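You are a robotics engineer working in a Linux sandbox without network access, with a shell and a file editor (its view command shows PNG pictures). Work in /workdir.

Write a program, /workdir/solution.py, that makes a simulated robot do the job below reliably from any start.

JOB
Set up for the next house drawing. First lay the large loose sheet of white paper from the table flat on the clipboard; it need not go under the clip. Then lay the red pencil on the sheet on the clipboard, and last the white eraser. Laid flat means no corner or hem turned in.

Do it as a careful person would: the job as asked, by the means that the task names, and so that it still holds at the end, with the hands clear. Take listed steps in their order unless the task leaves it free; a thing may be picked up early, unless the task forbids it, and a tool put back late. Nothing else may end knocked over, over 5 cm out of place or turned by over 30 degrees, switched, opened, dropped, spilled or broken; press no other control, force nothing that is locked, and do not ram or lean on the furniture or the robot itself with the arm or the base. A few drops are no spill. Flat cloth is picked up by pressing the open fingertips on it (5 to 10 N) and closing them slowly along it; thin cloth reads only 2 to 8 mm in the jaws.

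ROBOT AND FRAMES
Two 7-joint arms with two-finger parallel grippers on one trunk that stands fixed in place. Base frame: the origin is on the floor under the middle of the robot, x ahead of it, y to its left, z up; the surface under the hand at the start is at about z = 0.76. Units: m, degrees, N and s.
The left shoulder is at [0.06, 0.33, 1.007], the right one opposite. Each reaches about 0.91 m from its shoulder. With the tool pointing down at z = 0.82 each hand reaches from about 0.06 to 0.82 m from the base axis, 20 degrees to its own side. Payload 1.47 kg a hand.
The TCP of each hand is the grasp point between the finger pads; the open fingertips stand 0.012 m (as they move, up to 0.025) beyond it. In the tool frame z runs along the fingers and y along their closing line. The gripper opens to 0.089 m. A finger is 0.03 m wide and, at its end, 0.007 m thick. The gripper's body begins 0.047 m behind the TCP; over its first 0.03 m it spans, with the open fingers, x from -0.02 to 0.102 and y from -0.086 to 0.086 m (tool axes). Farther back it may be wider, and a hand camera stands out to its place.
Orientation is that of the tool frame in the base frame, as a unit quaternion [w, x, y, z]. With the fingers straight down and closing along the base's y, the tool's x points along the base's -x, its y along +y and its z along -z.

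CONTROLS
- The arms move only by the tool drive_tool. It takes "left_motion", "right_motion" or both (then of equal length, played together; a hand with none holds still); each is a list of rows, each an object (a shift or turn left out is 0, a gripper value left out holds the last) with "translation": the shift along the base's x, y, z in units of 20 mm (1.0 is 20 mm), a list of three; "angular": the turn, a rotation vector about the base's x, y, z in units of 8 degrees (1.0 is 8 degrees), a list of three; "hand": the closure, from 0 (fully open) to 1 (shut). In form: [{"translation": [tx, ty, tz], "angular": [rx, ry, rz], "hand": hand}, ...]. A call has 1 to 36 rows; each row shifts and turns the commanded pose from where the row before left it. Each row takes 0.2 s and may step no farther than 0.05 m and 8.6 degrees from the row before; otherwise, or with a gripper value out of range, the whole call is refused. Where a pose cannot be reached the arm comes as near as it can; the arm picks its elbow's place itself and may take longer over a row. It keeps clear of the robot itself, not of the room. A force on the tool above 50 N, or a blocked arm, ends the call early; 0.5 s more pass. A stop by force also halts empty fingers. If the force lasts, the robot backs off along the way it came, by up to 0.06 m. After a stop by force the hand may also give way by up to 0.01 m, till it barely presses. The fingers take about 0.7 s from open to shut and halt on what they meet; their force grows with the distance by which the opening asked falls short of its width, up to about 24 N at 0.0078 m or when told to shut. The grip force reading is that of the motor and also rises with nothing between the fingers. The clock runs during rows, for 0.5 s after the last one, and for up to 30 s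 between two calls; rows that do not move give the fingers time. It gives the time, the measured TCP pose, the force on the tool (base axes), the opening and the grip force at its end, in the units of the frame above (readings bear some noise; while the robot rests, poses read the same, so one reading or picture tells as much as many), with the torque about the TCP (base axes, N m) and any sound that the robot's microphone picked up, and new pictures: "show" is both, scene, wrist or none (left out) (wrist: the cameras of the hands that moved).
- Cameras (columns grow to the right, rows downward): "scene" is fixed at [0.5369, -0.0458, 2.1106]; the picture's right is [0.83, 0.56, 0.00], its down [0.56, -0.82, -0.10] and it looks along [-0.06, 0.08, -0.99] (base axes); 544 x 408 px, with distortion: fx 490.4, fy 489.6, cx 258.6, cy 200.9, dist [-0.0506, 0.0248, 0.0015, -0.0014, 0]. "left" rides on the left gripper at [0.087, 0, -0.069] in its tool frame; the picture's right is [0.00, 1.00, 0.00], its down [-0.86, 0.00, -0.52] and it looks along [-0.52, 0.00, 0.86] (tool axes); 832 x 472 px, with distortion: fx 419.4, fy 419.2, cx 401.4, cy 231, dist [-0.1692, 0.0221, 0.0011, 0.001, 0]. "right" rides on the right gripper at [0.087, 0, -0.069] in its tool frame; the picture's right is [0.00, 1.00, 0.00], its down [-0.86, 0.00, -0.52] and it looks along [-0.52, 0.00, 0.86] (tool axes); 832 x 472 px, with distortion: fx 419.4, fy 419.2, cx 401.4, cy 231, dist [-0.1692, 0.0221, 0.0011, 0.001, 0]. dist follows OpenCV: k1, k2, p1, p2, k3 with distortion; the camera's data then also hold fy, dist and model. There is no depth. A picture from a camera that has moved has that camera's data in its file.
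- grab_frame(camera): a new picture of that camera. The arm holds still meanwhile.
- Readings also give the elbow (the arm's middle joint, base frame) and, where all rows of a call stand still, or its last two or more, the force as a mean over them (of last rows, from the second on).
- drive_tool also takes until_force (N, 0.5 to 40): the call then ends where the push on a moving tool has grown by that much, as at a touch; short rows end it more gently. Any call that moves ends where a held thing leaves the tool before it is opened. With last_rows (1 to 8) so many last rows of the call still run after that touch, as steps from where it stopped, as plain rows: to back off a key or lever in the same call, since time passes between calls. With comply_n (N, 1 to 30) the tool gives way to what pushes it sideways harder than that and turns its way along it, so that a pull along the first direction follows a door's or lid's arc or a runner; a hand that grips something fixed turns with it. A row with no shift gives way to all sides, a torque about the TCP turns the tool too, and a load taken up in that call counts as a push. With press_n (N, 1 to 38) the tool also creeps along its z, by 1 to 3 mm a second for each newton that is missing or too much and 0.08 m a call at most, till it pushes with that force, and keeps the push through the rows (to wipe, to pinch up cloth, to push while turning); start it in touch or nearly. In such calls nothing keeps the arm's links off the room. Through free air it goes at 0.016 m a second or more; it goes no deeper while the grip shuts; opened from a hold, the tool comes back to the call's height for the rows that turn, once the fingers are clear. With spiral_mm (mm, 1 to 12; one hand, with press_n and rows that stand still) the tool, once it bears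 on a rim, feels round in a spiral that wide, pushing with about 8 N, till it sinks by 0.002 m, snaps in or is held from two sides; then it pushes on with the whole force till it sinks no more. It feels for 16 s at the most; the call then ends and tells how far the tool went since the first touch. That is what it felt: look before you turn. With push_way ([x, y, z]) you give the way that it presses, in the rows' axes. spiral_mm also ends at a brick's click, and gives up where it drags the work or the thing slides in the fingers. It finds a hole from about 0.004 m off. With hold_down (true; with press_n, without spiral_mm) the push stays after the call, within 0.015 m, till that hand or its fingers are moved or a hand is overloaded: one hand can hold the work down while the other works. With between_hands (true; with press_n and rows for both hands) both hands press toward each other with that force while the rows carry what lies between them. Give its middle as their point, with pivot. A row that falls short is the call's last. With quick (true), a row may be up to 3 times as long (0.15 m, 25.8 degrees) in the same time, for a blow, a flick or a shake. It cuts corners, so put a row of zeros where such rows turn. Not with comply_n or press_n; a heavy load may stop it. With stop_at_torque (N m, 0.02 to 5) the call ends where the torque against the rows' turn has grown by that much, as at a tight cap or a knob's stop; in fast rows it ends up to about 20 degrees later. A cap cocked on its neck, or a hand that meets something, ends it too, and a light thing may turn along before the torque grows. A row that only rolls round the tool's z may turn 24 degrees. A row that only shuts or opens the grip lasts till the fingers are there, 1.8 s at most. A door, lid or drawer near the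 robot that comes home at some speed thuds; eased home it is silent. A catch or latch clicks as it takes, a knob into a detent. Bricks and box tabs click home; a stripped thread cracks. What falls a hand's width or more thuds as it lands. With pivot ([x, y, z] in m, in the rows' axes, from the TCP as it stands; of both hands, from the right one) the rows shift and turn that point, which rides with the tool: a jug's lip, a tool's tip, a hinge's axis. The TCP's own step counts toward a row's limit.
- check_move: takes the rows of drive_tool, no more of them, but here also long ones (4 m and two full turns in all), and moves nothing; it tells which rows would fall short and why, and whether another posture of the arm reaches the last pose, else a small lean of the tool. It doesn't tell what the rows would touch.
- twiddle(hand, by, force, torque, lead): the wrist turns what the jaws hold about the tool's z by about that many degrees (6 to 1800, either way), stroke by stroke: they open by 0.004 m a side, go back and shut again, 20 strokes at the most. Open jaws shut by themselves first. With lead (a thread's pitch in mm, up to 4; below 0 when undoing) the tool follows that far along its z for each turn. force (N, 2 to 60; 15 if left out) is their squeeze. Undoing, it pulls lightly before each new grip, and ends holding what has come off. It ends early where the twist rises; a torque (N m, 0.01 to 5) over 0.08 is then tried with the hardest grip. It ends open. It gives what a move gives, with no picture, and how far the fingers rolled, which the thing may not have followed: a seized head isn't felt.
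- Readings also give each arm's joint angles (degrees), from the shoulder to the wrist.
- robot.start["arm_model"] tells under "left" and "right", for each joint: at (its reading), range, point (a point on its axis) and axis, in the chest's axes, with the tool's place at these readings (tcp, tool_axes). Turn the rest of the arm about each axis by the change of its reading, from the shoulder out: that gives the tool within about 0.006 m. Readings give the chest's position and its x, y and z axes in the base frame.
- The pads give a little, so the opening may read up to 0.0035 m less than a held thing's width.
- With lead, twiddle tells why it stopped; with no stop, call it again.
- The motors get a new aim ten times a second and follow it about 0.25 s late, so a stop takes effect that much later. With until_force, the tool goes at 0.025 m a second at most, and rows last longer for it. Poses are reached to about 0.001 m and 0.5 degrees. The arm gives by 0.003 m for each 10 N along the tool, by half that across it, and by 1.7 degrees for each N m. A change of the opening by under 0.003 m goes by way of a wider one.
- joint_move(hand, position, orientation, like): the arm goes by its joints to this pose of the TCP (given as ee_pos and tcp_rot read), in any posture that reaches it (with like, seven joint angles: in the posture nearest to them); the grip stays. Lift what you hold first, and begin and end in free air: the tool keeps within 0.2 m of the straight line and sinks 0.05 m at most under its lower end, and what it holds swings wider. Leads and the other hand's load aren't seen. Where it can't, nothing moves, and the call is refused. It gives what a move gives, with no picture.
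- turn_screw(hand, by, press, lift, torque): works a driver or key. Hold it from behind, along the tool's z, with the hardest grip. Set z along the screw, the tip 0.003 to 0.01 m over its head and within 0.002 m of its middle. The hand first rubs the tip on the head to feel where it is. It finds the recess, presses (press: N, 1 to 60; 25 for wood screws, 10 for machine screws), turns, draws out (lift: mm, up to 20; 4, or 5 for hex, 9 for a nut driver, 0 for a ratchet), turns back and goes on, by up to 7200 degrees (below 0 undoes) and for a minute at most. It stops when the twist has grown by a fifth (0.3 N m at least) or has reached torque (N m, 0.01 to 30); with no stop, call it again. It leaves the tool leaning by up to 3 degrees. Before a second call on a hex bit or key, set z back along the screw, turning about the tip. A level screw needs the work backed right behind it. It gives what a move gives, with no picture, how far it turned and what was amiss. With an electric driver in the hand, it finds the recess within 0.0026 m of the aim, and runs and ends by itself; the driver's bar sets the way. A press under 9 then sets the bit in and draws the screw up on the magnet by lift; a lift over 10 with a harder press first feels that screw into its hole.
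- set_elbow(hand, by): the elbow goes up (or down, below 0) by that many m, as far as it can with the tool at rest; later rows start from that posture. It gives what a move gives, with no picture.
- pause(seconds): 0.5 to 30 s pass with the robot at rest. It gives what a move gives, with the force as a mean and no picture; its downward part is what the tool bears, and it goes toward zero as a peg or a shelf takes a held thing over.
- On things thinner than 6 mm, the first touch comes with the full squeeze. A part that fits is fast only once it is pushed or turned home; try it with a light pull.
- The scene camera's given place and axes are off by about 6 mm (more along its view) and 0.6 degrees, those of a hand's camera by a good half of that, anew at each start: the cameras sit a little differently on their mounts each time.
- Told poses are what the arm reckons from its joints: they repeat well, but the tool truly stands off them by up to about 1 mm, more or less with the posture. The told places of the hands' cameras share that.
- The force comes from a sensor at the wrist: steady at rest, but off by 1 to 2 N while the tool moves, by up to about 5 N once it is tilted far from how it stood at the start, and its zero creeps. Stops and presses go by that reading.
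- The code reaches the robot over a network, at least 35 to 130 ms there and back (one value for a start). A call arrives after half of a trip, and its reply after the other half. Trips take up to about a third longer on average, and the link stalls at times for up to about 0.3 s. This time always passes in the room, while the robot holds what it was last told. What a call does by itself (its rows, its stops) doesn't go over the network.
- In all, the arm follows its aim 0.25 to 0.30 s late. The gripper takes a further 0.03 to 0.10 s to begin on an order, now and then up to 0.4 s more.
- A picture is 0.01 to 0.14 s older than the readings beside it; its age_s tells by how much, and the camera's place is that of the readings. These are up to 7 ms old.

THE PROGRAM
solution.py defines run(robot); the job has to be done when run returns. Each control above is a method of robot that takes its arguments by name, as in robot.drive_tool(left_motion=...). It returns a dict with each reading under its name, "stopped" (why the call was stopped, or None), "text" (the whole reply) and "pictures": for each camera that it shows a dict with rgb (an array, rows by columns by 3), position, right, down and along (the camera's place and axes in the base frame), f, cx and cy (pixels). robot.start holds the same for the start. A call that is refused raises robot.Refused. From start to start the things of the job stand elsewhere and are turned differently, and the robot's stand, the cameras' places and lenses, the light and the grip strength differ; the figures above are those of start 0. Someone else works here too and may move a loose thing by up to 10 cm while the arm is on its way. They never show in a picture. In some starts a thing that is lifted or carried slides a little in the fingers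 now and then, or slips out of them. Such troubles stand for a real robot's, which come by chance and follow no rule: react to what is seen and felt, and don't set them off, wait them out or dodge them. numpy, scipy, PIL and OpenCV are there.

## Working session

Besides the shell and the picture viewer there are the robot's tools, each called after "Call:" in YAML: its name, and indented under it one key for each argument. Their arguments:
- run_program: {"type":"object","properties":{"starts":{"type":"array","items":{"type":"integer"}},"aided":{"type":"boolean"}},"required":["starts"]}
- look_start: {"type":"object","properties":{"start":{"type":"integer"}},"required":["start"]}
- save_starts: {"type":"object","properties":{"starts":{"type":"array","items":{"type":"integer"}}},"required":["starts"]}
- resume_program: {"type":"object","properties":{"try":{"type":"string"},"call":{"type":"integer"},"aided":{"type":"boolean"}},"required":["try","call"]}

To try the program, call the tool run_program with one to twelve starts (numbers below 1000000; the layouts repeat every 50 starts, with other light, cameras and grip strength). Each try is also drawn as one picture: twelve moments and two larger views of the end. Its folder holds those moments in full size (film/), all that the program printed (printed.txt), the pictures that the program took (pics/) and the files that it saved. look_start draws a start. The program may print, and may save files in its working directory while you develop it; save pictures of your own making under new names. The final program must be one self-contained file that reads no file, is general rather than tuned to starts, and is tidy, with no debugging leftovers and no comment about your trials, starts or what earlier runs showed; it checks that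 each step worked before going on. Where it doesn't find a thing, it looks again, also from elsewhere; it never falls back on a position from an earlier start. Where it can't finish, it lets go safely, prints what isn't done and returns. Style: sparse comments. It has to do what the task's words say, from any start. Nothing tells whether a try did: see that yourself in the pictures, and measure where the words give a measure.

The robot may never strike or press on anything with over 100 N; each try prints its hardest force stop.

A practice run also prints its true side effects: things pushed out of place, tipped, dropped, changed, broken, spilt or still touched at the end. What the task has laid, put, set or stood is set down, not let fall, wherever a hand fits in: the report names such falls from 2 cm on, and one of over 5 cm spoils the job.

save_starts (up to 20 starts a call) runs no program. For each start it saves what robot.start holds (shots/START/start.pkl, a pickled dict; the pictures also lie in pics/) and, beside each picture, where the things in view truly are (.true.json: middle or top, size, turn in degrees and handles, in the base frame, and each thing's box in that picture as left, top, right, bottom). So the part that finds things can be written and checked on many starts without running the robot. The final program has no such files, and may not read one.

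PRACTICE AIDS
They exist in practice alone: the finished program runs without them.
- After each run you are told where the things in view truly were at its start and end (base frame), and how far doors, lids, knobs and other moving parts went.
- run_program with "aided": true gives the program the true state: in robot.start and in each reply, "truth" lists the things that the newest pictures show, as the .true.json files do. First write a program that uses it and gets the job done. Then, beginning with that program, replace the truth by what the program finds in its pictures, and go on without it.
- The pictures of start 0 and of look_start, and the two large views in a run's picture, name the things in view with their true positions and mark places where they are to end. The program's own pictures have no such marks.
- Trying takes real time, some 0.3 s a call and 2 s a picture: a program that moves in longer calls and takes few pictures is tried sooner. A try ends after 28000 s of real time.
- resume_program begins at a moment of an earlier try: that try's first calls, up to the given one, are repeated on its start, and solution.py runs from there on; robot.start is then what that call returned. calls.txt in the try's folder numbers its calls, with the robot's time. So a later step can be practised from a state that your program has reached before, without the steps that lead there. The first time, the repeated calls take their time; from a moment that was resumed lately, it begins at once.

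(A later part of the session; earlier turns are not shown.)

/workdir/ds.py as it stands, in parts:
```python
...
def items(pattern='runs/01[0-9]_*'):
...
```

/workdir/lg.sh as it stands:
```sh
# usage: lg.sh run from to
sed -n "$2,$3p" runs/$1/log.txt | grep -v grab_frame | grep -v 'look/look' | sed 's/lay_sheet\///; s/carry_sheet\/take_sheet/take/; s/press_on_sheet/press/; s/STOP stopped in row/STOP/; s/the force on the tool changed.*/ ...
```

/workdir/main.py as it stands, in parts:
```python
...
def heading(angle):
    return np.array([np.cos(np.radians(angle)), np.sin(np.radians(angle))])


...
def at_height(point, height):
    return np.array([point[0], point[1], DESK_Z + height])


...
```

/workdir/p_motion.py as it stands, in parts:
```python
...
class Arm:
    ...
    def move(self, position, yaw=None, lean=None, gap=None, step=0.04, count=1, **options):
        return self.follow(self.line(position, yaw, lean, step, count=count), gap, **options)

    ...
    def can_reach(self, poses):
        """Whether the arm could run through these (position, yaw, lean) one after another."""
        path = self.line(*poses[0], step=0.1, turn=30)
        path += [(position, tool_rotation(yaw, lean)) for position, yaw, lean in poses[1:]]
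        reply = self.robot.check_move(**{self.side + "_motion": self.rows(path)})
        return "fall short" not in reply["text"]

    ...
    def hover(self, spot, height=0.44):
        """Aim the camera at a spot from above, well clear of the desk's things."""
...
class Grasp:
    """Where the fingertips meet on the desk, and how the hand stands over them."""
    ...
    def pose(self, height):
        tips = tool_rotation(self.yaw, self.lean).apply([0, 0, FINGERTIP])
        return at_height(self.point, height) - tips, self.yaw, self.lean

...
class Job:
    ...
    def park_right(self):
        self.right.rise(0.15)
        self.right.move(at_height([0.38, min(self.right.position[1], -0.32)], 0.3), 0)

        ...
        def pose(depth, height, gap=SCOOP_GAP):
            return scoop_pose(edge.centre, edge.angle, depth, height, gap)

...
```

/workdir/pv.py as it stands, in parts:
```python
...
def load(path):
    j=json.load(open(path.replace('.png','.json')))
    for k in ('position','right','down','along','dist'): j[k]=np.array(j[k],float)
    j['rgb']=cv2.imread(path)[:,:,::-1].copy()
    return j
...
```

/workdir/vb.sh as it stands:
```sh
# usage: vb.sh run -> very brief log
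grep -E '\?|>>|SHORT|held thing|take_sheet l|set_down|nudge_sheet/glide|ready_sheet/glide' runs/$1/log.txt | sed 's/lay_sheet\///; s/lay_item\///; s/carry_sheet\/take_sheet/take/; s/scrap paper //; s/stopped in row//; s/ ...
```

```bash
cd /workdir && cat p_vision.py; cat aided.py; cat h_slip.py
```

```text
# ---------------------------------------------------------------- seeing

def best(shapes):
    return max(filter(None, shapes), key=lambda shape: shape.score, default=None)


def both_ways(seen):
    """How well a rectangle's seen sides fix it in its worse direction."""
    return min(seen[::2].max(), seen[1::2].max())


def patch(first, last, half_width):
    """Points 1 mm apart over a stretch of a shape's long axis."""
    return np.stack(np.meshgrid(np.arange(first, last, 0.001),
                                np.arange(-half_width, half_width + 1e-4, 0.001)), -1)


def box(image, rows, columns):
    return cv2.blur(image, (max(round(columns), 1) | 1, max(round(rows), 1) | 1),
                    borderType=cv2.BORDER_CONSTANT)


def edge_support(top, size, span, contrast):
    """For a pale rectangle at each cell: the share of its edge that falls off outward."""
    total = 0
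    for axis in (0, 1):
        rise = np.roll(top, -span, axis) - np.roll(top, span, axis)
        rise = np.nan_to_num(np.clip(rise / contrast, -1, 1))
        lines = box(rise, 1, size[1]) if axis == 0 else box(rise, size[0], 1)
        half = round(size[axis] / 2)
        total += size[1 - axis] * (np.roll(lines, half, axis) - np.roll(lines, -half, axis))
    return total / (2 * sum(size))


def spread(top, size):
    """The standard deviation of what can be seen in a rectangle at each cell."""
    seen = np.maximum(box(np.isfinite(top).astype(np.float32), *size), 1e-3)
    mean, square = (box(np.nan_to_num(top) ** power, *size) / seen for power in (1, 2))
    return np.sqrt(np.abs(square - mean ** 2))


class View:
    """A picture from a hand with open fingers, and the things that it shows on the desk."""

    def __init__(self, picture):
        self.camera = picture
        self.eye = np.array(picture["position"], float)
        along = np.array(picture["along"], float)
        self.range = (self.eye[2] - DESK_Z) / -along[2]
        self.middle = (self.eye + self.range * along)[:2]
        smooth = cv2.GaussianBlur(picture["rgb"].astype(np.float32), (0, 0), 0.7)
        self.red, self.green, self.blue = np.log(smooth + 20).transpose(2, 0, 1)

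    def read(self, image, points, height):
        """The image's values at points over the desk, NaN where they cannot be seen."""
        camera = self.camera
        rays = np.insert(points, 2, DESK_Z + height, axis=-1) - self.eye
        depth = np.maximum(rays @ camera["along"], 1e-6)
        x, y = rays @ camera["right"] / depth, rays @ camera["down"] / depth
        k1, k2, p1, p2, k3 = camera["dist"]
        r = x * x + y * y
        scale = 1 + r * (k1 + r * (k2 + r * k3))
        column = (x * scale + 2 * p1 * x * y + p2 * (r + 2 * x * x)) * camera["f"] + camera["cx"]
        row = (y * scale + p1 * (r + 2 * y * y) + 2 * p2 * x * y) * camera["fy"] + camera["cy"]
        fingers = (y > 0.13) & (np.abs(x) > 0.32) & (np.abs(x) < 0.46 + 0.8 * y)
        values = map_coordinates(image, [row, column], order=1, cval=np.nan)
        return np.where(fingers | (r > 2.4), np.nan, values).astype(np.float32)

    def grid(self, step):
        ticks = step * np.arange(-round(1.15 * self.range / step), round(1.15 * self.range / step) + 1)
        return self.middle + np.stack(np.meshgrid(ticks, ticks, indexing="ij"), -1)

    def scan(self, image, height, step, turn, rate, size, wanted=None):
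        """The best place at each angle, best first; rate scores a map with the length downward."""
        points = self.grid(step)
        top = self.read(image, points, height)
        top[WORK_AREA.distance(points) > 0] = np.nan
        if wanted:
            top[~wanted(points)] = np.nan
        half = len(top) // 2
        found = []
        for angle in np.arange(0, 180, turn):
            matrix = cv2.getRotationMatrix2D((half, half), -float(angle), 1)
            score = rate(cv2.warpAffine(top, matrix, top.shape, borderValue=np.nan))
            cell = np.array(np.unravel_index(score.argmax(), score.shape))
            centre = Shape(self.middle, angle).world(step * (cell - half))
            found.append(Shape(centre, float(angle), size, score=float(score.max())))
        return sorted(found, key=lambda shape: -shape.score)

    def fit_edges(self, shape, height, contrast, cover=None, slack=0.008):
        """Settle a pale rectangle on its edges.

        Gives it with the shares of each side that were seen as an edge, and that were hidden."""
        size = np.array(shape.size)
        normals = np.array([[1, 0], [0, 1], [-1, 0], [0, -1]], float)[:, None]
        rim = (normals / 2 + np.linspace(-0.44, 0.44, 28)[:, None] * normals[..., ::-1]) * size
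        normals = np.broadcast_to(normals, rim.shape)
        lever = rim[..., 0] * normals[..., 1] - rim[..., 1] * normals[..., 0]
        terms = np.dstack([normals, lever, rim * normals])
        zoom = np.ones(2)
        for reach in np.minimum((slack, 0.005, 0.004), size[1] / 4):
            offsets = np.arange(-reach, reach + 0.001, 0.0004)
            points = shape.world(zoom * rim[:, :, None] + offsets[:, None] * normals[:, :, None])
            profile = self.read(self.blue, points, height)
            if cover:
                inside = cover.distance(points) < 0.0015
                profile = np.where(inside, profile[..., [len(offsets) // 2 - 4]], profile)
                profile[inside[..., len(offsets) // 2 - 4]] = np.nan
            hidden = maximum_filter(np.isnan(profile).any(-1), (1, 3))
            profile = uniform_filter(np.nan_to_num(profile), (1, 3, 3))
            fallen = profile < np.maximum.accumulate(profile, -1) - contrast
            first = offsets[fallen.argmax(-1)]
            slope = np.where(offsets < first[..., None] + 0.002, np.gradient(profile, axis=-1), 0)
            edge = offsets[slope.argmin(-1)]
            level = profile.max(-1)
            weight = seen = fallen[..., -1] & ~hidden & (level > np.median(level) - 0.6)
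            for _ in range(6):
                design = np.vstack([(terms * weight[..., None]).reshape(-1, 5),
                                    np.diag([0.1, 0.1, 0.01, *(0.3 * size)])])
                target = np.append(edge * weight, [0, 0, 0, *(0.3 * size * (1 - zoom))])
                change = np.linalg.lstsq(design, target, rcond=None)[0]
                miss = np.abs(edge - terms @ change)
                weight = seen / np.hypot(1, miss / 0.0007)
            shape = replace(shape, centre=shape.world(change[:2]),
                            angle=shape.angle + np.degrees(change[2]))
            zoom += change[3:]
        seen = (seen & (miss < 0.002)).mean(1) * np.all(size * abs(zoom - 1) < 0.009 + 0.01 * size)
        hidden = hidden.mean(1)
        return replace(shape, score=seen.sum() / (4 - 0.6 * hidden.sum())), seen, hidden

    def edge_offset(self, edge):
        """How far outward of a place on the sheet's edge the paper seems to end."""
        points = patch(-0.025, 0.015, 0.012)
        profile = np.exp(self.read(self.blue, edge.world(points), 0.001))
        if np.isnan(profile).any():
            return np.nan
        return np.median(points[0, np.gradient(profile, axis=1).argmin(1), 0])

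    def rectangles(self, size, height, cover=None):
        cells = np.array(size) / 0.0025

        def rate(top):
            return edge_support(top, cells, 1, 0.15) - 0.7 * spread(top, cells - 3)

        bare = cover and (lambda points: cover.distance(points) > 0.001)
        return [self.fit_edges(shape, height, 0.07, cover)
                for shape in self.scan(self.blue, height, 0.0025, 1.5, rate, size, bare)[:4]]

    @cached_property
    def sheet(self):
        return best(shape for shape, seen, _ in self.rectangles(SHEET_SIZE, 0.002)
                    if shape.score > 0.58 and np.sort(seen)[1] > 0.4)

    @cached_property
    def clipboard(self):
        """Its angle points from the clip to the free end."""
        board = best(shape for shape, seen, hidden
                     in self.rectangles(BOARD_SIZE, BOARD_THICKNESS, self.sheet)
                     if both_ways(seen) > 0.5 and np.sort(seen + hidden)[1] > 0.7 and shape.score > 0.55)
        if not board:
            return None
        detail = []
        for end in (-1, 1):
            points = board.world(end * patch(0.104, 0.158, 0.05))
            top = self.read(self.blue, points, 0.006)
            if self.sheet:
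                top[self.sheet.distance(points) < 0.004] = np.nan
            detail.append(np.mean(np.hypot(*np.gradient(top)) > 0.05))
        if max(detail) < 0.03 + 2 * min(detail):
            return replace(board, score=board.score / 2)
        return replace(board, angle=board.angle + 180 * np.argmax(detail))

    def clipboard_near(self, before):
        """Once the sheet covers it, its clip and much of its rim may not show."""
        board = self.clipboard
        if board and board.score > 0.55:
            return board
        if board and misfit(board, before)[1] < 20:
            return replace(board, angle=before.angle + wrap(board.angle - before.angle, 180))
        board, seen, _ = self.fit_edges(before, BOARD_THICKNESS, 0.07, self.sheet)
        return board if both_ways(seen) > 0.5 else None

    @cached_property
    def pencil(self):
        crimson = self.red - self.green - np.abs(self.blue - self.green - 0.1)

        def rate(top):
            strip = box(np.nan_to_num(top), 5, 1)
            beside = np.maximum(np.roll(strip, 4, 1), np.roll(strip, -4, 1))
            ridge = np.clip((strip - np.maximum(beside, 0.15)) / 0.35, 0, 1)
            beyond = box(ridge, 15, 3)
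            return box(ridge, 47, 1) - np.maximum(np.roll(beyond, 38, 0), np.roll(beyond, -38, 0))

        shape = self.scan(crimson, 0.005, 0.002, 4, rate, PENCIL_SIZE)[0]
        if shape.score < 0.6:
            return None
        points = patch(-0.075, 0.075, 0.008)
        values = self.read(crimson, shape.world(points), 0.005)
        weights = np.nan_to_num(np.clip(values - 0.3, 0, 0.15)).ravel()
        points = points.reshape(-1, 2)
        (long, both), (_, wide) = np.cov(points.T, aweights=weights + 1e-9)
        return replace(shape, centre=shape.world(np.average(points, 0, weights + 1e-9)),
                       angle=shape.angle + np.degrees(np.arctan2(2 * both, long - wide)) / 2)

    @cached_property
    def eraser(self):
        colours = np.array([self.red, self.green, self.blue])
        tint = np.ptp(colours, axis=0)
        white = colours.min(0) - tint
        bright = np.percentile(white, 95)
        cells = np.array(ERASER_SIZE) / 0.0016

        def rate(top):
            return edge_support(top, cells, 3, 0.3) - spread(top, cells - 4)

        def off_lamp(points):
            around = self.read(self.green - self.red, points, 0.03)
            return box((around > 0.2).astype(np.float32), 45, 45) < 0.15

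        found = []
        for shape in self.scan(np.maximum(white, bright - 0.9), 0.011, 0.0016, 7.5, rate,
                               ERASER_SIZE, off_lamp)[:4]:
            shape = self.fit_edges(shape, 0.011, 0.1)[0]
            face = shape.world(patch(-0.016, 0.016, 0.005))
            level, hue = (np.median(self.read(image, face, 0.011)) for image in (white, tint))
            around = self.read(white, replace(shape, size=(0.066, 0.044)).outline(), 0)
            if (shape.score > 0.84 and hue < 0.16 and level > bright - 0.4
                    and np.mean(around < level - 0.3) > 0.75):
                found.append(shape)
        return best(found)

    def eraser_on(self, sheet, clip):
        """On or beside the sheet, white on white, it shows by a faint outline."""
        cells = np.array(ERASER_SIZE) / 0.001 - 1
        paper = self.read(self.blue, sheet.world(patch(-0.14, 0.14, 0.1)), 0.004)
        if np.isfinite(paper).mean() < 0.2:
            return None
        dimmest = np.nanpercentile(paper, 30) - 0.3

        def rate(top):
            down, across = np.nan_to_num(np.abs(np.gradient(top)))
            sides = []
            for axis, rise, side in ((0, down - across, (1, cells[1] - 2)),
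                                     (1, across - down, (cells[0] - 2, 1))):
                lines = box(maximum_filter1d(np.clip(rise / 0.02 - 0.2, 0, 1), 3, axis), *side)
                sides += [np.roll(lines, way * round(cells[axis] / 2), axis) for way in (1, -1)]
            dark = box(np.nan_to_num(np.clip((dimmest - top) / 0.1, 0, 1), nan=1), *(cells - 4))
            return (sum(sides) + np.min(sides, 0)) / 5 - dark - spread(top, cells - 4)

        def near(points):
            bare = self.pencil.distance(points) > 0.005 if self.pencil else True
            return bare & (sheet.distance(points) < 0.055) & (clip.distance(points) > 0)

        shape = self.scan(self.blue, 0.0145, 0.001, 6, rate, ERASER_SIZE, near)[0]
        return shape if shape.score > 0.63 else None

    @cached_property
    def clutter(self):
        """Points of the green and blue things about the sheet."""
        if not self.sheet:
            return np.empty((0, 2))
        points = self.grid(0.002)
        cool = self.read(np.maximum(self.green - self.red, self.blue - self.red - 0.22), points, 0.004)
        beside = self.sheet.distance(points)
        mask = (cool > np.nanmedian(cool[beside < 0]) + 0.04) & (beside > 0.004) & (beside < 0.25)
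        mask = cv2.morphologyEx(mask.astype(np.uint8), cv2.MORPH_OPEN, np.ones((2, 2)))
        return np.unique(np.round(points[mask > 0] / 0.005), axis=0) * 0.005

    def disc(self, mask, radius, heights):
        """A round thing that fills the mask's blob at all these heights."""
        mask = cv2.morphologyEx(mask.astype(np.uint8), cv2.MORPH_OPEN, np.ones((3, 3)))
        blobs, _ = cv2.findContours(mask, cv2.RETR_EXTERNAL, cv2.CHAIN_APPROX_SIMPLE)
        points = self.grid(0.004)
        found = []
        for blob in sorted(blobs, key=cv2.contourArea)[-4:]:
            hull = cv2.fillConvexPoly(np.zeros(mask.shape, np.float32), cv2.convexHull(blob), 1)
            inside = points[np.all([self.read(hull, points, height) > 0.5 for height in heights], 0)]
            if len(inside):
                shape = Shape(inside.mean(0), radius=radius)
                common = np.sum(shape.distance(inside) < 0)
                shape.score = common / (len(inside) + np.pi * (radius / 0.004) ** 2 - common)
                found.append(shape)
        return best(shape for shape in found if shape.score > 0.55 and WORK_AREA.distance(shape.centre) < 0)

    @cached_property
    def pot(self):
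        return self.disc((self.green - self.blue > 0.45) & (self.red - self.green < 0.6), POT_RADIUS, (0, POT_HEIGHT))

    @cached_property
    def lamp(self):
        return self.disc((self.green - self.red > 0.2) & (self.blue - self.green < 0.3), LAMP_RADIUS, (0.015,))
import sys,json; sys.path.insert(0,'/workdir')
import numpy as np
import main as M
USE_TRUTH=True
LOG=open('log.txt','w') if __name__!='aided' else None
def log(*a): print(*a,file=LOG,flush=True)
def T(p):
    return {(o['name']+('_top' if 'top' in o else '')):o for o in p['truth']}
def true_shape(name,t):
    key={'sheet':'scrap paper sheet','clipboard':'clipboard','pencil':'two B pencil','eraser':'eraser','pot':'pencil pot','lamp':'drawing lamp'}[name]
    o=t.get(key)
    if not o: return None
    c=np.array(o['centre'][:2])
    if name=='sheet':
        k=np.array(o['own_corners'])[:,:2]; e=k[3]-k[0]+k[2]-k[1]
        return M.Shape(k.mean(0),np.degrees(np.arctan2(e[1],e[0])),M.SHEET_SIZE)
    if name=='pot': return M.Shape(c,radius=M.POT_RADIUS)
    if name=='lamp': return M.Shape(c,radius=M.LAMP_RADIUS)
    return M.Shape(c,o['yaw'],{'clipboard':M.BOARD_SIZE,'pencil':M.PENCIL_SIZE,'eraser':M.ERASER_SIZE}[name])
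class Spy:
    def __init__(s,r): s.r=r; s.start=r.start; s.Refused=r.Refused; s.n=0; s.prev={}
    def __getattr__(s,name):
        f=getattr(s.r,name)
        def g(**k):
            l=f(**k); s.n+=1
            fr=sys._getframe(1); st=[]
            while fr and fr.f_code.co_name!='run':
                if fr.f_code.co_name not in('follow','move','<genexpr>','<listcomp>'): st.append(fr.f_code.co_name)
                fr=fr.f_back
            st='/'.join(st[::-1])
            if name=='drive_tool':
                h='left' if 'left_motion' in k else 'right'
                log(f"{s.n} {l['time']} {st} {h[0]} p{l[h+'_ee_pos']} F{l[h+'_force']} g{l[h+'_finger_gap']} ez{l[h+'_elbow'][2]:.2f} j7 {l[h+'_joint angles'][6]}",('STOP '+l['stopped'][:110]) if l['stopped'] else '','SHORT' if 'short' in l['text'] else '', l.get('sound',''))
            elif name=='check_move': log(s.n,st,l['text'][:200])
            else: log(s.n,st,name,k)
            if l.get('truth') is not None:
                for p in l.get('pictures',{}).values(): p['truth']=l['truth']
                if name=='grab_frame':
                    h=k['camera']; rec=dict(truth=l['truth'])
                    p=l['pictures'][h]
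                    rec['cam']={a:(b.tolist() if isinstance(b,np.ndarray) else b) for a,b in p.items() if a not in('rgb','truth')}
                    json.dump(rec,open(f'truth_{s.n:03d}.json','w'))
                for n,o in T(l).items():
                    if n in('scrap paper sheet','clipboard','two B pencil','eraser','pencil pot'):
                        if n in s.prev and np.linalg.norm(np.array(o['centre'])-s.prev[n])>0.004:
                            log('      >>',n,o['centre'],o.get('yaw',''),o.get('top_z',''),o.get('lies_open',''))
                            s.prev[n]=o['centre']
                        s.prev.setdefault(n,o['centre'])
            return l
        return g
def run(robot):
    find=M.Job.find
    def spy_find(self,view,name):
        s=find(self,view,name); g=true_shape(name,T(view.camera)) if view.camera.get('truth') else None
        log('   ? ',name,'NONE' if not s else f"{s.centre.round(3)} {s.angle:.1f} s{s.score:.2f}", f"err {((s.centre-g.centre)*1000).round(0)} {M.wrap(s.angle-g.angle,360 if name=='clipboard' else 180):.1f}" if s and g else '')
        return s
    M.Job.find=spy_find
    at=M.Job.sheet_is_at
    def spy_at(self,p):
        r=at(self,p); log('   ?  sheet_is_at',r); return r
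    M.Job.sheet_is_at=spy_at
    eo=M.View.edge_offset
    def spy_eo(self,e):
        r=eo(self,e); log('   ?  edge_offset %.4f slope %.2f'%(r,(self.eye[2]-0.76)/e.local(self.eye[:2])[0])); return r
    M.View.edge_offset=spy_eo
    sv=M.Job.survey
    def spy_sv(self):
        sv(self); log('   ?  survey',{n:(s.centre.round(3).tolist(),round(float(s.score),2)) for n,s in self.seen.items()},len(self.clutter))
    M.Job.survey=spy_sv
    try: M.run(Spy(robot))
    finally: M.Job.find=find; M.Job.sheet_is_at=at; M.Job.survey=sv; M.View.edge_offset=eo
import sys; sys.path.insert(0,'/workdir')
import numpy as np, main as M, aided as A
def run(robot):
    A.LOG=open('log.txt','w')
    share=np.random.default_rng(int(robot.start['left_ee_pos'][0]*1e4)).uniform(0.2,0.85)
    move=M.Arm.move; st={'done':False}
    def mv(self,position,*a,**k):
        if not st['done'] and self.side=='left' and k.get('step')==0.02 and sys._getframe(1).f_code.co_name=='carry_sheet':
            st['done']=True; print('slip at',round(share,2))
            move(self,self.position+share*(position-self.position),step=0.02)
            move(self,self.position+[0,0.04,0],step=0.02,gap=0.012); move(self,self.position,gap=0,count=2)
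            return False
        return move(self,position,*a,**k)
    M.Arm.move=mv
    try: A.run(robot)
    finally: M.Arm.move=move
```

```bash
cd /workdir && ls runs | tail -8; sh vb.sh 024_start1 130
```

```text
023_start1
023_start14
023_start23
023_start7
024_start1
024_start23
024_start3
024_start7
 ? survey {'sheet': ([0.475, -0.291], 0.99), 'clipboard': ([0.573, -0.005], 0.91), 'pencil': ([0.561, 0.173], 1.0), 'eraser': ([0.
 ? clipboard [ 0.572 -0.005] 165.8 s0.96 err [-3. -3.] -0.2
 ? sheet [ 0.475 -0.292] 89.2 s0.98 err [-5. -2.] -0.0
21 39.4 ready_sheet/glide r p[0.4761, -0.3014, 0.7732] F[0.6, 1.6, 4.7] g0.0891 
 >> sheet [0.481, -0.299, 0.76] 0.76 1.0
 ? sheet_is_at True
23 43.7 ready_sheet/glide r p[0.4762, -0.3021, 0.773] F[-0.6, 0.2, 5.6] g0.0891 
 >> sheet [0.478, -0.307, 0.76] 0.76 1.0
 ? clipboard [ 0.572 -0.005] 165.8 s0.96 err [-3. -3.] -0.2
 ? sheet [ 0.473 -0.309] 165.8 s1.00 err [-5. -2.] -0.1
 ? sheet_is_at True
 ? edge_offset 0.0000 slope 2.56
 ? edge_offset -0.0080 slope 2.56
 >> sheet [0.476, -0.306, 0.764] 0.785 0.99
 >> sheet [0.478, -0.302, 0.764] 0.789 1.0
 >> sheet [0.482, -0.292, 0.775] 0.826 0.95
 >> sheet [0.511, -0.177, 0.775] 0.827 0.95
 >> sheet [0.511, -0.175, 0.761] 0.765 1.0
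 ? clipboard [ 0.572 -0.005] 165.6 s0.84 err [-3. -3.] -0.4
 ? sheet [ 0.506 -0.175] 168.5 s0.98 err [-5. -0.] -0.2
65 115.4 ready_sheet/glide r p[0.4763, -0.2904, 0.7731] F[0.6, 1.2, 4.7] g0.0891 
 >> sheet [0.481, -0.291, 0.76] 0.761 1.0
 ? sheet_is_at True
68 118.8 ready_sheet/glide r p[0.476, -0.2909, 0.7731] F[0.3, -0.2, 4.8] g0.0891 
 ? clipboard [ 0.572 -0.005] 165.7 s0.96 err [-3. -3.] -0.3
 ? sheet [ 0.475 -0.294] 165.9 s1.00 err [-5. -2.] -0.2
 ? sheet_is_at True
 ? edge_offset 0.0000 slope 2.59
 >> sheet [0.485, -0.292, 0.76] 0.761 1.0
 ? edge_offset 0.0000 slope 2.59
 ? edge_offset 0.0010 slope 2.59
 >> sheet [0.489, -0.292, 0.76] 0.761 1.0
 ? edge_offset 0.0010 slope 2.59
 ? clipboard [ 0.572 -0.005] 165.7 s0.96 err [-3. -3.] -0.3
 ? sheet [ 0.484 -0.294] 166.3 s1.00 err [-5. -2.] -0.2
 ? sheet_is_at True
 ? edge_offset -0.0010 slope 2.56
 ? edge_offset -0.0100 slope 2.55
 >> sheet [0.488, -0.292, 0.764] 0.785 0.99
 >> sheet [0.49, -0.28, 0.775] 0.826 0.96
 >> sheet [0.546, -0.027, 0.777] 0.827 0.96
 >> sheet [0.552, 0.006, 0.767] 0.793 1.0
 >> sheet [0.552, 0.003, 0.764] 0.772 1.0
 ? clipboard [ 0.571 -0.006] 165.5 s0.91 err [-4. -4.] -0.5
 ? sheet [0.551 0. ] 165.0 s0.97 err [-1. -3.] -0.1
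 ? pencil [0.562 0.174] -3.5 s1.00 err [ 2. -2.] 0.5
 ? pencil [0.561 0.174] 176.4 s1.00 err [ 1. -2.] 0.4
 >> pencil [0.657, 0.186, 0.764] 176.0 
 ? pencil [0.657 0.183] 175.5 s0.97 err [-0. -3.] -0.5
 ? pencil [0.657 0.183] 175.3 s0.97 err [-0. -3.] -0.7
 ? pencil [0.656 0.183] 175.9 s0.99 err [-1. -3.] -0.1
 ? pencil [0.656 0.183] 175.4 s0.97 err [-1. -3.] -0.6
 ? pencil [0.656 0.183] 175.9 s0.99 err [-1. -3.] -0.1
 ? pencil [0.656 0.183] 175.5 s0.96 err [-1. -2.] -0.5
 ? pencil [0.656 0.182] 175.5 s1.00 err [-1. -3.] -0.5
 ? pencil [0.656 0.182] 175.2 s0.98 err [-1. -3.] -0.8
 ? pencil [0.655 0.182] 175.4 s0.99 err [-2. -3.] -0.6
 ? pencil [0.656 0.181] 175.4 s0.98 err [-1. -4.] -0.6
 ? pencil [0.655 0.182] 175.6 s1.00 err [-2. -3.] -0.4
 ? pencil [0.655 0.182] 175.2 s0.97 err [-2. -2.] -0.8
 ? pencil [0.656 0.182] 175.7 s1.00 err [-1. -2.] -0.3
 ? pencil [0.657 0.182] 175.1 s0.98 err [-1. -3.] -0.9
 ? pencil [0.657 0.182] 175.6 s0.99 err [-1. -3.] -0.4
```

```bash
cd /workdir && grep -n "pencil \[0.657, 0.186" runs/024_start1/log.txt; n=$(grep -n "pencil \[0.657, 0.186" runs/024_start1/log.txt | cut -d: -f1); sh lg.sh 024_start1 $n $((n+32)) 190; ls runs/024_start1 runs/024_start1/film | head -40
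```

```text
173:      >> two B pencil [0.657, 0.186, 0.764] 176.0  
      >> two B pencil [0.657, 0.186, 0.764] 176.0  
130 211.0 pick/touch/mv l p[0.5613, 0.1732, 0.7849] F[-0.2, 0.0, 0.7] g0.0336 ez1.18 j7 -130.5 STOP 6 (left: force
131 211.8 pick/mv l p[0.5613, 0.1732, 0.7861] F[0.0, -0.3, 0.2] g0.0336 ez1.18 j7 -130.5   
132 213.2 pick/mv l p[0.5607, 0.174, 0.7859] F[0.1, -0.3, 0.3] g0.0 ez1.18 j7 -130.5   
133 215.0 pick/mv l p[0.5608, 0.174, 0.7859] F[0.1, -0.1, 0.2] g0.034 ez1.18 j7 -130.5   
134 216.4 pick/rise/mv l p[0.5613, 0.1748, 0.9007] F[0.1, 0.1, -0.1] g0.034 ez1.22 j7 -136.9   
135 217.2 lies_on_sheet/locate/look/hover/rise/mv l p[0.561, 0.1742, 0.9095] F[0.0, -0.1, 0.6] g0.034 ez1.22 j7 -136.7   
136 219.0 lies_on_sheet/locate/look/hover/mv l p[0.4773, 0.1738, 1.1194] F[0.1, 0.1, -0.2] g0.0887 ez1.27 j7 -139.1   
   ?  pencil [0.657 0.183] 175.5 s0.97 err [-0. -3.] -0.5
138 220.3 lies_on_sheet/locate/look/hover/mv l p[0.4894, 0.1818, 1.1354] F[-0.4, 0.2, 0.0] g0.0887 ez1.27 j7 -138.6   
   ?  pencil [0.657 0.183] 175.3 s0.97 err [-0. -3.] -0.7
140 pick/choose_grasp/can_reach every row is in reach
141 222.8 pick/reach/mv l p[0.6274, 0.1804, 0.8988] F[-0.3, -0.2, -0.1] g0.0887 ez1.19 j7 -139.1   
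   ?  pencil [0.656 0.183] 175.9 s0.99 err [-1. -3.] -0.1
143 224.1 pick/mv l p[0.626, 0.1795, 0.8797] F[-0.2, -0.3, 0.1] g0.0336 ez1.18 j7 -137.5   
144 225.0 pick/reach/mv l p[0.6264, 0.1795, 0.8442] F[0.0, 0.1, -0.4] g0.0336 ez1.17 j7 -135.9   
145 227.6 pick/touch/mv l p[0.6269, 0.1793, 0.8074] F[-0.3, -0.4, 0.3] g0.0336 ez1.16 j7 -134.3   
146 229.6 pick/touch/mv l p[0.6267, 0.1796, 0.7899] F[-0.3, 0.1, 0.9] g0.0336 ez1.15 j7 -133.2 STOP 7 (left: force
147 230.4 pick/mv l p[0.6269, 0.1786, 0.7908] F[-0.2, 0.0, 0.2] g0.0336 ez1.15 j7 -133.3   
148 231.4 pick/mv l p[0.6274, 0.1783, 0.7904] F[-0.5, 0.2, 3.0] g0.0 ez1.15 j7 -133.2   
149 232.6 pick/mv l p[0.6272, 0.1787, 0.7926] F[-0.3, -0.4, 0.1] g0.0344 ez1.15 j7 -133.2   
150 234.0 pick/rise/mv l p[0.6268, 0.1794, 0.8998] F[0.0, 0.4, -0.5] g0.0344 ez1.19 j7 -138.2   
151 234.8 lies_on_sheet/locate/look/hover/rise/mv l p[0.6267, 0.1791, 0.9102] F[0.0, -0.1, -0.1] g0.0344 ez1.19 j7 -138.8   
152 236.8 lies_on_sheet/locate/look/hover/mv l p[0.489, 0.1832, 1.1343] F[-0.3, 0.0, 0.1] g0.0887 ez1.28 j7 -140.3   
   ?  pencil [0.656 0.183] 175.4 s0.97 err [-1. -3.] -0.6
154 pick/choose_grasp/can_reach every row is in reach
155 239.2 pick/reach/mv l p[0.6273, 0.1786, 0.8999] F[0.0, -0.6, 0.3] g0.0887 ez1.19 j7 -139.9   
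   ?  pencil [0.656 0.183] 175.9 s0.99 err [-1. -3.] -0.1
runs/024_start1:
calls.txt
film
film.png
log.txt
pics
printed.txt
solution.py
truth_002.json
truth_004.json
truth_006.json
truth_008.json
truth_010.json
truth_012.json
truth_014.json
truth_022.json
truth_026.json
truth_028.json
truth_035.json
truth_036.json
truth_038.json
truth_056.json
truth_058.json
truth_067.json
truth_071.json
truth_073.json
truth_080.json
truth_081.json
truth_083.json
truth_085.json
truth_087.json
truth_091.json
truth_093.json
truth_100.json
truth_101.json
truth_103.json
truth_119.json
truth_120.json
truth_122.json
truth_126.json
```

```bash
cd /workdir && ls runs/024_start1/pics | tail -22 | head -12; python3 -c "
import json
t=json.load(open('runs/024_start1/truth_142.json'))
for o in t['truth']: print({k:v for k,v in o.items() if k not in ('own_corners','box')})
"
```

```text
185_left.json
185_left.png
197_left.json
197_left.png
200_left.json
200_left.png
212_left.json
212_left.png
215_left.json
215_left.png
227_left.json
227_left.png
{'name': 'scrap paper sheet', 'centre': [0.552, 0.003, 0.764], 'corners': [[0.722, 0.067, 0.769], [0.436, 0.143, 0.763], [0.382, -0.06, 0.763], [0.668, -0.136, 0.768]], 'top_z': 0.772, 'lies_open': 1.0}
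{'name': 'clipboard', 'top': [0.553, 0.007, 0.763], 'size': [0.296, 0.21], 'yaw': 166.0}
{'name': 'two B pencil', 'centre': [0.657, 0.186, 0.764], 'size': [0.122, 0.008, 0.007], 'yaw': 176.0, 'tilt': 0, 'foot_top_z': [0.76, 0.767]}
{'name': 'eraser', 'centre': [0.495, 0.264, 0.766], 'size': [0.042, 0.02, 0.012], 'yaw': -23.0, 'tilt': 0, 'foot_top_z': [0.76, 0.772]}
{'name': 'pencil pot', 'centre': [0.68, 0.257, 0.81], 'size': [0.082, 0.082, 0.1], 'yaw': -90.0, 'tilt': 0, 'foot_top_z': [0.76, 0.86]}
{'name': 'clipboard', 'centre': [0.575, -0.002, 0.764], 'size': [0.348, 0.232, 0.009], 'yaw': 166.0, 'tilt': 0, 'foot_top_z': [0.76, 0.769]}
{'name': 'wire clip', 'centre': [0.686, -0.03, 0.765], 'handles': [[0.684, -0.03, 0.768]], 'moves': 'turns', 'axis': [0.18, 0.98, 0.0], 'pivot': [0.7, -0.032, 0.766], 'now': -0.8, 'shut_open': [-1.0, 75.0]}
{'name': 'broad set square', 'centre': [0.846, 0.319, 0.761], 'size': [0.15, 0.15, 0.002], 'yaw': -82.0, 'tilt': 0, 'foot_top_z': [0.76, 0.762]}
{'name': 'long ruler', 'centre': [0.811, -0.04, 0.761], 'size': [0.31, 0.032, 0.002], 'yaw': 88.0, 'tilt': 0, 'foot_top_z': [0.76, 0.762]}
{'name': 'ink pad', 'centre': [0.915, 0.14, 0.767], 'size': [0.11, 0.07, 0.015], 'yaw': -90.0, 'tilt': 0, 'foot_top_z': [0.76, 0.774]}
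{'name': 'ink pad lid', 'centre': [0.988, 0.14, 0.777], 'handles': [[1.024, 0.14, 0.782]], 'moves': 'turns', 'axis': [0.0, 1.0, 0.0], 'pivot': [0.951, 0.14, 0.774], 'now': 172.0, 'shut_open': [0.0, 172.0]}
{'name': 'art brush', 'centre': [0.873, -0.07, 0.765], 'size': [0.225, 0.009, 0.01], 'yaw': -87.0, 'tilt': 0, 'foot_top_z': [0.76, 0.77]}
{'name': 'lamp switch', 'centre': [0.568, 0.557, 0.793], 'moves': 'turns', 'axis': [1.0, 0.0, 0.0], 'pivot': [0.568, 0.557, 0.793], 'now': 10.0, 'shut_open': [-10.0, 10.0]}
{'name': 'hard pencil', 'centre': [0.573, -0.55, 0.764], 'size': [0.172, 0.008, 0.007], 'yaw': -8.0, 'tilt': 0, 'foot_top_z': [0.76, 0.767]}
{'name': 'tin lid', 'centre': [0.98, 0.35, 0.784], 'handles': [[0.937, 0.35, 0.784]], 'moves': 'turns', 'axis': [0.0, 1.0, 0.0], 'pivot': [1.022, 0.35, 0.781], 'now': -0.0, 'shut_open': [0.0, 110.0]}
{'name': 'hinged tin', 'centre': [0.983, 0.35, 0.771], 'size': [0.17, 0.075, 0.022], 'yaw': -90.0, 'tilt': 0, 'foot_top_z': [0.76, 0.782]}
```

View /workdir/runs/024_start1/pics/185_left.png

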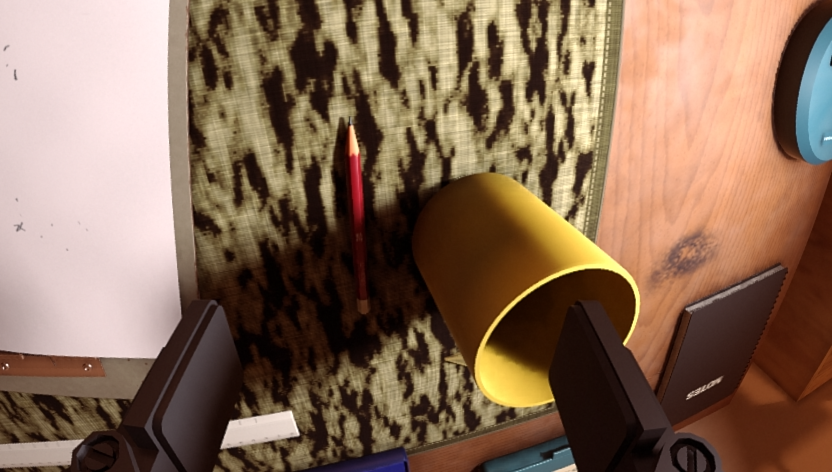

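```bash
cd /workdir && grep -E "pick/touch.*STOP|pick/mv.*g0.0 " runs/024_start1/log.txt | cut -c1-120; ls runs/024_start1/film
```

```text
130 211.0 lay_item/pick/touch/mv l p[0.5613, 0.1732, 0.7849] F[-0.2, 0.0, 0.7] g0.0336 ez1.18 j7 -130.5 STOP stopped in 
132 213.2 lay_item/pick/mv l p[0.5607, 0.174, 0.7859] F[0.1, -0.3, 0.3] g0.0 ez1.18 j7 -130.5   
146 229.6 lay_item/pick/touch/mv l p[0.6267, 0.1796, 0.7899] F[-0.3, 0.1, 0.9] g0.0336 ez1.15 j7 -133.2 STOP stopped in 
148 231.4 lay_item/pick/mv l p[0.6274, 0.1783, 0.7904] F[-0.5, 0.2, 3.0] g0.0 ez1.15 j7 -133.2   
160 246.0 lay_item/pick/touch/mv l p[0.6264, 0.1795, 0.7899] F[0.0, -0.2, 0.9] g0.034 ez1.15 j7 -134.0 STOP stopped in r
162 247.8 lay_item/pick/mv l p[0.6269, 0.179, 0.791] F[-0.2, -0.5, 3.2] g0.0 ez1.15 j7 -134.0   
174 262.4 lay_item/pick/touch/mv l p[0.6273, 0.1779, 0.7899] F[-0.5, 0.0, 1.3] g0.0333 ez1.16 j7 -134.9 STOP stopped in 
176 264.2 lay_item/pick/mv l p[0.628, 0.1777, 0.7909] F[-0.4, 0.1, 3.1] g0.0 ez1.16 j7 -134.9   
188 278.7 lay_item/pick/touch/mv l p[0.6256, 0.1779, 0.79] F[-0.3, 0.0, 1.0] g0.0336 ez1.16 j7 -135.5 STOP stopped in ro
190 280.5 lay_item/pick/mv l p[0.6263, 0.1778, 0.7908] F[-0.8, 0.1, 2.8] g0.0 ez1.16 j7 -135.5   
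202 295.5 lay_item/pick/touch/mv l p[0.6255, 0.1784, 0.79] F[-0.4, 0.1, 0.9] g0.034 ez1.16 j7 -135.9 STOP stopped in row
204 297.3 lay_item/pick/mv l p[0.6263, 0.178, 0.791] F[-0.5, -0.2, 3.1] g0.0 ez1.16 j7 -135.8   
216 311.9 lay_item/pick/touch/mv l p[0.6264, 0.1789, 0.7898] F[-0.2, -0.1, 0.7] g0.034 ez1.17 j7 -135.7 STOP stopped in 
218 313.7 lay_item/pick/mv l p[0.6269, 0.1781, 0.7906] F[-0.4, -0.2, 3.4] g0.0 ez1.17 j7 -135.6   
230 328.2 lay_item/pick/touch/mv l p[0.6278, 0.1789, 0.7901] F[-0.3, -0.2, 0.9] g0.0333 ez1.16 j7 -136.4 STOP stopped in
232 330.0 lay_item/pick/mv l p[0.6281, 0.1778, 0.7908] F[0.0, 0.0, 3.9] g0.0 ez1.16 j7 -136.2   
00_0s.png
01_30s.png
02_57s.png
03_74s.png
04_92s.png
05_111s.png
06_140s.png
07_167s.png
08_198s.png
09_233s.png
10_290s.png
11_334s.png
```

```bash
cd /workdir && python3 - <<'E'
import pickle,json,glob,numpy as np
s=pickle.load(open(glob.glob('shots/*/start.pkl')[0],'rb'))
m=s['arm_model']['left']
for k,v in m.items():
    if isinstance(v,list) and isinstance(v[0],dict):
        for j in v: print(j)
    else: print(k,v)
for d in sorted(glob.glob('shots/*'),key=lambda p:int(p.split('/')[-1])):
    f=glob.glob(d+'/pics/*scene.true.json')
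    if not f: continue
    t=json.load(open(f[0])); t=t if isinstance(t,list) else t.get('things',t)
    o={x['name']:x for x in t if 'centre' in x}
    r=[d[6:]]
    for n in('two B pencil','eraser'):
        if n in o:
            c=np.array(o[n]['centre'][:2]); 
            dp=np.linalg.norm(c-o['pencil pot']['centre'][:2]) if 'pencil pot' in o else -1
            r.append(f"{n[-6:]} {c} y{o[n]['yaw']:.0f} sh{np.linalg.norm(c-[0.06,0.33]):.2f} pot{dp:.2f}")
    if int(r[0])<30: print(*r)
E
grep -h "can_reach" runs/*/log.txt | grep -v "every row" | cut -c1-220 | sed 's/^[0-9]* //' | sort | uniq -c | sort -rn | head
```

```text
at [37.84, -20.91, -15.28, 121.35, -5.5, 78.95, -155.47]
range [[-175.0, 175.0], [-116.0, 118.0], [-175.0, 175.0], [-3.0, 181.0], [-175.0, 175.0], [-95.0, 178.0], [-175.0, 175.0]]
point [[0.06, 0.33, 0.0], [0.06, 0.33, 0.0], [-0.0226, 0.3941, 0.2737], [0.0233, 0.376, 0.2918], [0.3455, 0.2368, 0.3017], [0.3455, 0.2368, 0.3017], [0.4146, 0.2052, 0.2047]]
axis [[0.0, 0.0, -1.0], [0.6135, 0.7897, 0.0], [0.2818, -0.2189, -0.9342], [0.3974, 0.9128, -0.094], [-0.8924, 0.4083, 0.192], [0.4161, 0.9093, 0.0001], [0.0003, -0.0002, 1.0]]
slides [False, False, False, False, False, False, False]
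tcp [0.4145, 0.2052, 0.0549]
tool_axes [[-1.0, 0.0009, 0.0003], [0.0009, 1.0, 0.0002], [-0.0003, 0.0002, -1.0]]
0 pencil [0.479 0.346] y-173 sh0.42 pot0.13 eraser [0.27  0.091] y15 sh0.32 pot0.39
1 pencil [0.56  0.176] y176 sh0.52 pot0.14 eraser [0.495 0.264] y-23 sh0.44 pot0.19
2 pencil [0.357 0.449] y-61 sh0.32 pot0.41 eraser [ 0.353 -0.093] y-83 sh0.51 pot0.48
3 pencil [0.384 0.34 ] y-23 sh0.32 pot0.32 eraser [0.318 0.264] y-60 sh0.27 pot0.35
4 pencil [0.407 0.232] y-11 sh0.36 pot0.22 eraser [ 0.273 -0.019] y44 sh0.41 pot0.42
5 pencil [0.257 0.313] y51 sh0.20 pot0.32 eraser [0.319 0.155] y168 sh0.31 pot0.27
6 pencil [0.523 0.31 ] y-146 sh0.46 pot0.20 eraser [0.399 0.273] y-82 sh0.34 pot0.30
7 pencil [0.301 0.196] y167 sh0.28 pot0.23 eraser [ 0.219 -0.097] y-97 sh0.46 pot0.43
8 pencil [0.314 0.486] y-13 sh0.30 pot0.41 eraser [0.3  0.05] y171 sh0.37 pot0.41
9 pencil [0.414 0.331] y-18 sh0.35 pot0.18 eraser [0.296 0.401] y142 sh0.25 pot0.31
10 pencil [0.211 0.223] y80 sh0.19 pot0.40 eraser [0.395 0.306] y22 sh0.34 pot0.21
11 pencil [0.345 0.251] y-3 sh0.30 pot0.29 eraser [0.35 0.35] y62 sh0.29 pot0.28
12 pencil [0.514 0.491] y134 sh0.48 pot0.21 eraser [0.239 0.319] y85 sh0.18 pot0.42
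13 pencil [0.287 0.407] y-11 sh0.24 pot0.36 eraser [0.341 0.333] y103 sh0.28 pot0.29
14 pencil [0.487 0.254] y-111 sh0.43 pot0.11 eraser [0.399 0.277] y2 sh0.34 pot0.20
15 pencil [0.444 0.305] y132 sh0.38 pot0.22 eraser [0.216 0.188] y161 sh0.21 pot0.44
16 pencil [0.463 0.309] y-48 sh0.40 pot0.16 eraser [ 0.256 -0.109] y36 sh0.48 pot0.45
17 pencil [0.266 0.346] y130 sh0.21 pot0.39 eraser [0.316 0.203] y102 sh0.29 pot0.37
18 pencil [0.325 0.291] y-30 sh0.27 pot0.28 eraser [0.228 0.142] y-95 sh0.25 pot0.39
19 pencil [0.366 0.355] y-135 sh0.31 pot0.25 eraser [0.427 0.246] y-132 sh0.38 pot0.17
20 pencil [0.525 0.301] y100 sh0.47 pot0.15 eraser [0.254 0.224] y171 sh0.22 pot0.40
21 pencil [0.325 0.462] y168 sh0.30 pot0.31 eraser [0.222 0.305] y124 sh0.16 pot0.38
22 pencil [0.425 0.186] y-175 sh0.39 pot0.26 eraser [0.23 0.27] y176 sh0.18 pot0.43
23 pencil [0.274 0.438] y60 sh0.24 pot0.46 eraser [0.425 0.152] y-42 sh0.41 pot0.31
24 pencil [0.206 0.375] y100 sh0.15 pot0.39 eraser [0.289 0.227] y-59 sh0.25 pot0.27
25 pencil [0.474 0.273] y42 sh0.42 pot0.18 eraser [0.365 0.003] y-8 sh0.45 pot0.40
26 pencil [0.273 0.348] y-69 sh0.21 pot0.39 eraser [0.347 0.207] y131 sh0.31 pot0.32
27 pencil [0.362 0.39 ] y6 sh0.31 pot0.25 eraser [ 0.273 -0.077] y-46 sh0.46 pot0.45
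28 pencil [0.303 0.275] y-103 sh0.25 pot0.30 eraser [0.235 0.33 ] y-116 sh0.17 pot0.37
29 pencil [0.206 0.168] y-86 sh0.22 pot0.37 eraser [0.212 0.019] y179 sh0.35 pot0.41
      2 lay_item/pick/choose_grasp/can_reach left hand would fall short: row 5 (row 5: the arm would meet the robot's body; short by 0.094 m and 0.0 degrees; no clear posture reaches the last pose from here; it does with the 
      2 lay_item/pick/choose_grasp/can_reach left hand would fall short: row 5 (row 5: joint 2, 4 at its end (1 is at the shoulder); short by 0.027 m and 0.0 degrees; no clear posture reaches the last pose from here; it does 
      1 lay_item/pick/choose_grasp/can_reach left hand would fall short: row 5 (row 5: the arm would meet the robot's body; short by 0.1 m and 0.0 degrees; no clear posture reaches the last pose from here; it does with the to
      1 lay_item/pick/choose_grasp/can_reach left hand would fall short: row 5 (row 5: the arm would meet the robot's body; short by 0.099 m and 0.0 degrees; no clear posture reaches the last pose from here; it does with the 
      1 lay_item/pick/choose_grasp/can_reach left hand would fall short: row 5 (row 5: the arm would meet the robot's body; short by 0.096 m and 0.0 degrees; another posture of the arm reaches the last pose)
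      1 lay_item/pick/choose_grasp/can_reach left hand would fall short: row 5 (row 5: joint 2, 4 at its end (1 is at the shoulder); short by 0.026 m and 0.0 degrees; no clear posture reaches the last pose from here; it does 
      1 lay_item/pick/choose_grasp/can_reach left hand would fall short: row 5 (row 5: joint 2, 4 at its end (1 is at the shoulder); short by 0.02 m and 0.0 degrees; another posture of the arm reaches the last pose)
      1 lay_item/pick/choose_grasp/can_reach left hand would fall short: row 5 (row 5: joint 2, 4 at its end (1 is at the shoulder); short by 0.017 m and 0.0 degrees; another posture of the arm reaches the last pose)
      1 lay_item/pick/choose_grasp/can_reach left hand would fall short: row 4, 5 (row 4: the arm is stretched; short by 0.079 m and 20.0 degrees; no clear posture reaches the last pose from here; it does with the tool turne
      1 lay_item/pick/choose_grasp/can_reach left hand would fall short: row 4, 5 (row 4: the arm is stretched; short by 0.066 m and 16.0 degrees; no clear posture reaches the last pose from here; it does with the tool turne
```

```bash
cd /workdir && cat > h_reach.py <<'E'
import sys; sys.path.insert(0,'/workdir')
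import numpy as np, main as M
def run(robot):
    job=M.Job(robot); f=open('log.txt','w')
    for side in ('left','right'):
        arm=getattr(job,side)
        if side=='left':
            job.park_right(); job.left.hover([0.2,0.3])
        else:
            job.left.move(M.at_height([0.55,0.5],0.4),0,(0,0,0)); job.right.move(M.at_height([0.35,-0.05],0.3),0,(0,0,0))
        for phi in (-45,0,35):
            for r in (0.09,0.12,0.15,0.18):
                p=M.LEFT_SHOULDER+r*M.heading(phi); row=[]
                for yaw in ((-50,0,50,100,150,200) if side=='left' else (-150,-100,-50,0,50)):
                    ok='-'
                    for t in ((0,7,14,20,28) if side=='left' else (0,)):
                        g=M.Grasp(p,yaw,t*np.append(M.heading(phi+90),0))
                        if arm.can_reach([g.pose(0.115),g.pose(0)]): ok=t; break
                    row.append(ok)
                print(side,phi,r,p.round(2),row,file=f,flush=True)
E
cp h_reach.py solution.py; python3 - <<'E'
import json,glob
t=json.load(open(glob.glob('/workdir/shots/24/pics/*scene.true.json')[0]))
t=t if isinstance(t,list) else t.get('things',t)
for o in t: print(o['name'],o.get('centre'),o.get('size'),o.get('yaw'))
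E
```

```text
scrap paper sheet [0.426, -0.336, 0.76] None None
clipboard None [0.296, 0.21] -167.0
two B pencil [0.206, 0.375, 0.764] [0.122, 0.008, 0.007] 100.0
eraser [0.289, 0.227, 0.766] [0.042, 0.02, 0.012] -59.0
clipboard [0.441, -0.07, 0.764] [0.348, 0.232, 0.009] -167.0
wire clip [0.553, -0.046, 0.765] None None
pencil pot [0.554, 0.207, 0.81] [0.082, 0.082, 0.1] -90.0
lamp head [0.55, 0.514, 1.061] None None
long ruler [0.685, -0.09, 0.761] [0.31, 0.032, 0.002] 88.0
art brush [0.747, -0.12, 0.765] [0.225, 0.009, 0.01] -87.0
```

Call:
run_program:
  starts: [24]
  aided: true

```text
start 24: the program ran to its end; ended at 21 s after 298 calls; force stops 0; side effects: none; picture: runs/025_start24/film.png
truly, at the start (base frame, m): scrap paper sheet middle [0.426, -0.336, 0.76], its own corners [[0.315, -0.48, 0.76], [0.525, -0.489, 0.76], [0.538, -0.192, 0.76], [0.328, -0.184, 0.76]], 100% lying open; clipboard top [0.417, -0.072, 0.763], turned -167.0 degrees; two B pencil middle [0.206, 0.375, 0.764], turned 100.0 degrees; eraser middle [0.289, 0.227, 0.766], turned -59.0 degrees; clipboard middle [0.441, -0.07, 0.764], turned -167.0 degrees; wire clip middle [0.553, -0.046, 0.765], turned to -0.8 degrees (shut -1.0, open 75.0); pencil pot middle [0.554, 0.207, 0.81], turned -90.0 degrees; lamp head middle [0.55, 0.514, 1.061], turned to 0.0 degrees (shut -25.0, open 20.0); long ruler middle [0.685, -0.09, 0.761], turned 88.0 degrees; art brush middle [0.747, -0.12, 0.765], turned -87.0 degrees
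truly, at the end (base frame, m): scrap paper sheet middle [0.426, -0.336, 0.76], its own corners [[0.315, -0.48, 0.76], [0.525, -0.489, 0.76], [0.538, -0.192, 0.76], [0.328, -0.184, 0.76]], 100% lying open; clipboard top [0.417, -0.072, 0.763], turned -167.0 degrees; two B pencil middle [0.206, 0.375, 0.764], turned 100.0 degrees; eraser middle [0.289, 0.227, 0.766], turned -59.0 degrees; lamp head middle [0.55, 0.514, 1.061], turned to 0.0 degrees (shut -25.0, open 20.0); clipboard middle [0.441, -0.07, 0.764], turned -167.0 degrees; wire clip middle [0.553, -0.046, 0.765], turned to -0.8 degrees (shut -1.0, open 75.0); drawing lamp middle [0.55, 0.535, 0.922], turned -90.0 degrees; lamp switch middle [0.518, 0.507, 0.793], turned to 10.0 degrees (shut -10.0, open 10.0); pencil pot middle [0.554, 0.207, 0.81], turned -90.0 degrees
truly, parts that move: wire clip turns from -1 (shut) to 75 (open) degrees: -0.8 at the start, -0.8 to -0.8 on the way, -0.8 at the end; lamp head turns from -25 (shut) to 20 (open) degrees: 0 at the start, 0 to 0 on the way, 0 at the end; lamp switch turns from -10 (shut) to 10 (open) degrees: 10 at the start, 10 to 10 on the way, 10 at the end
```

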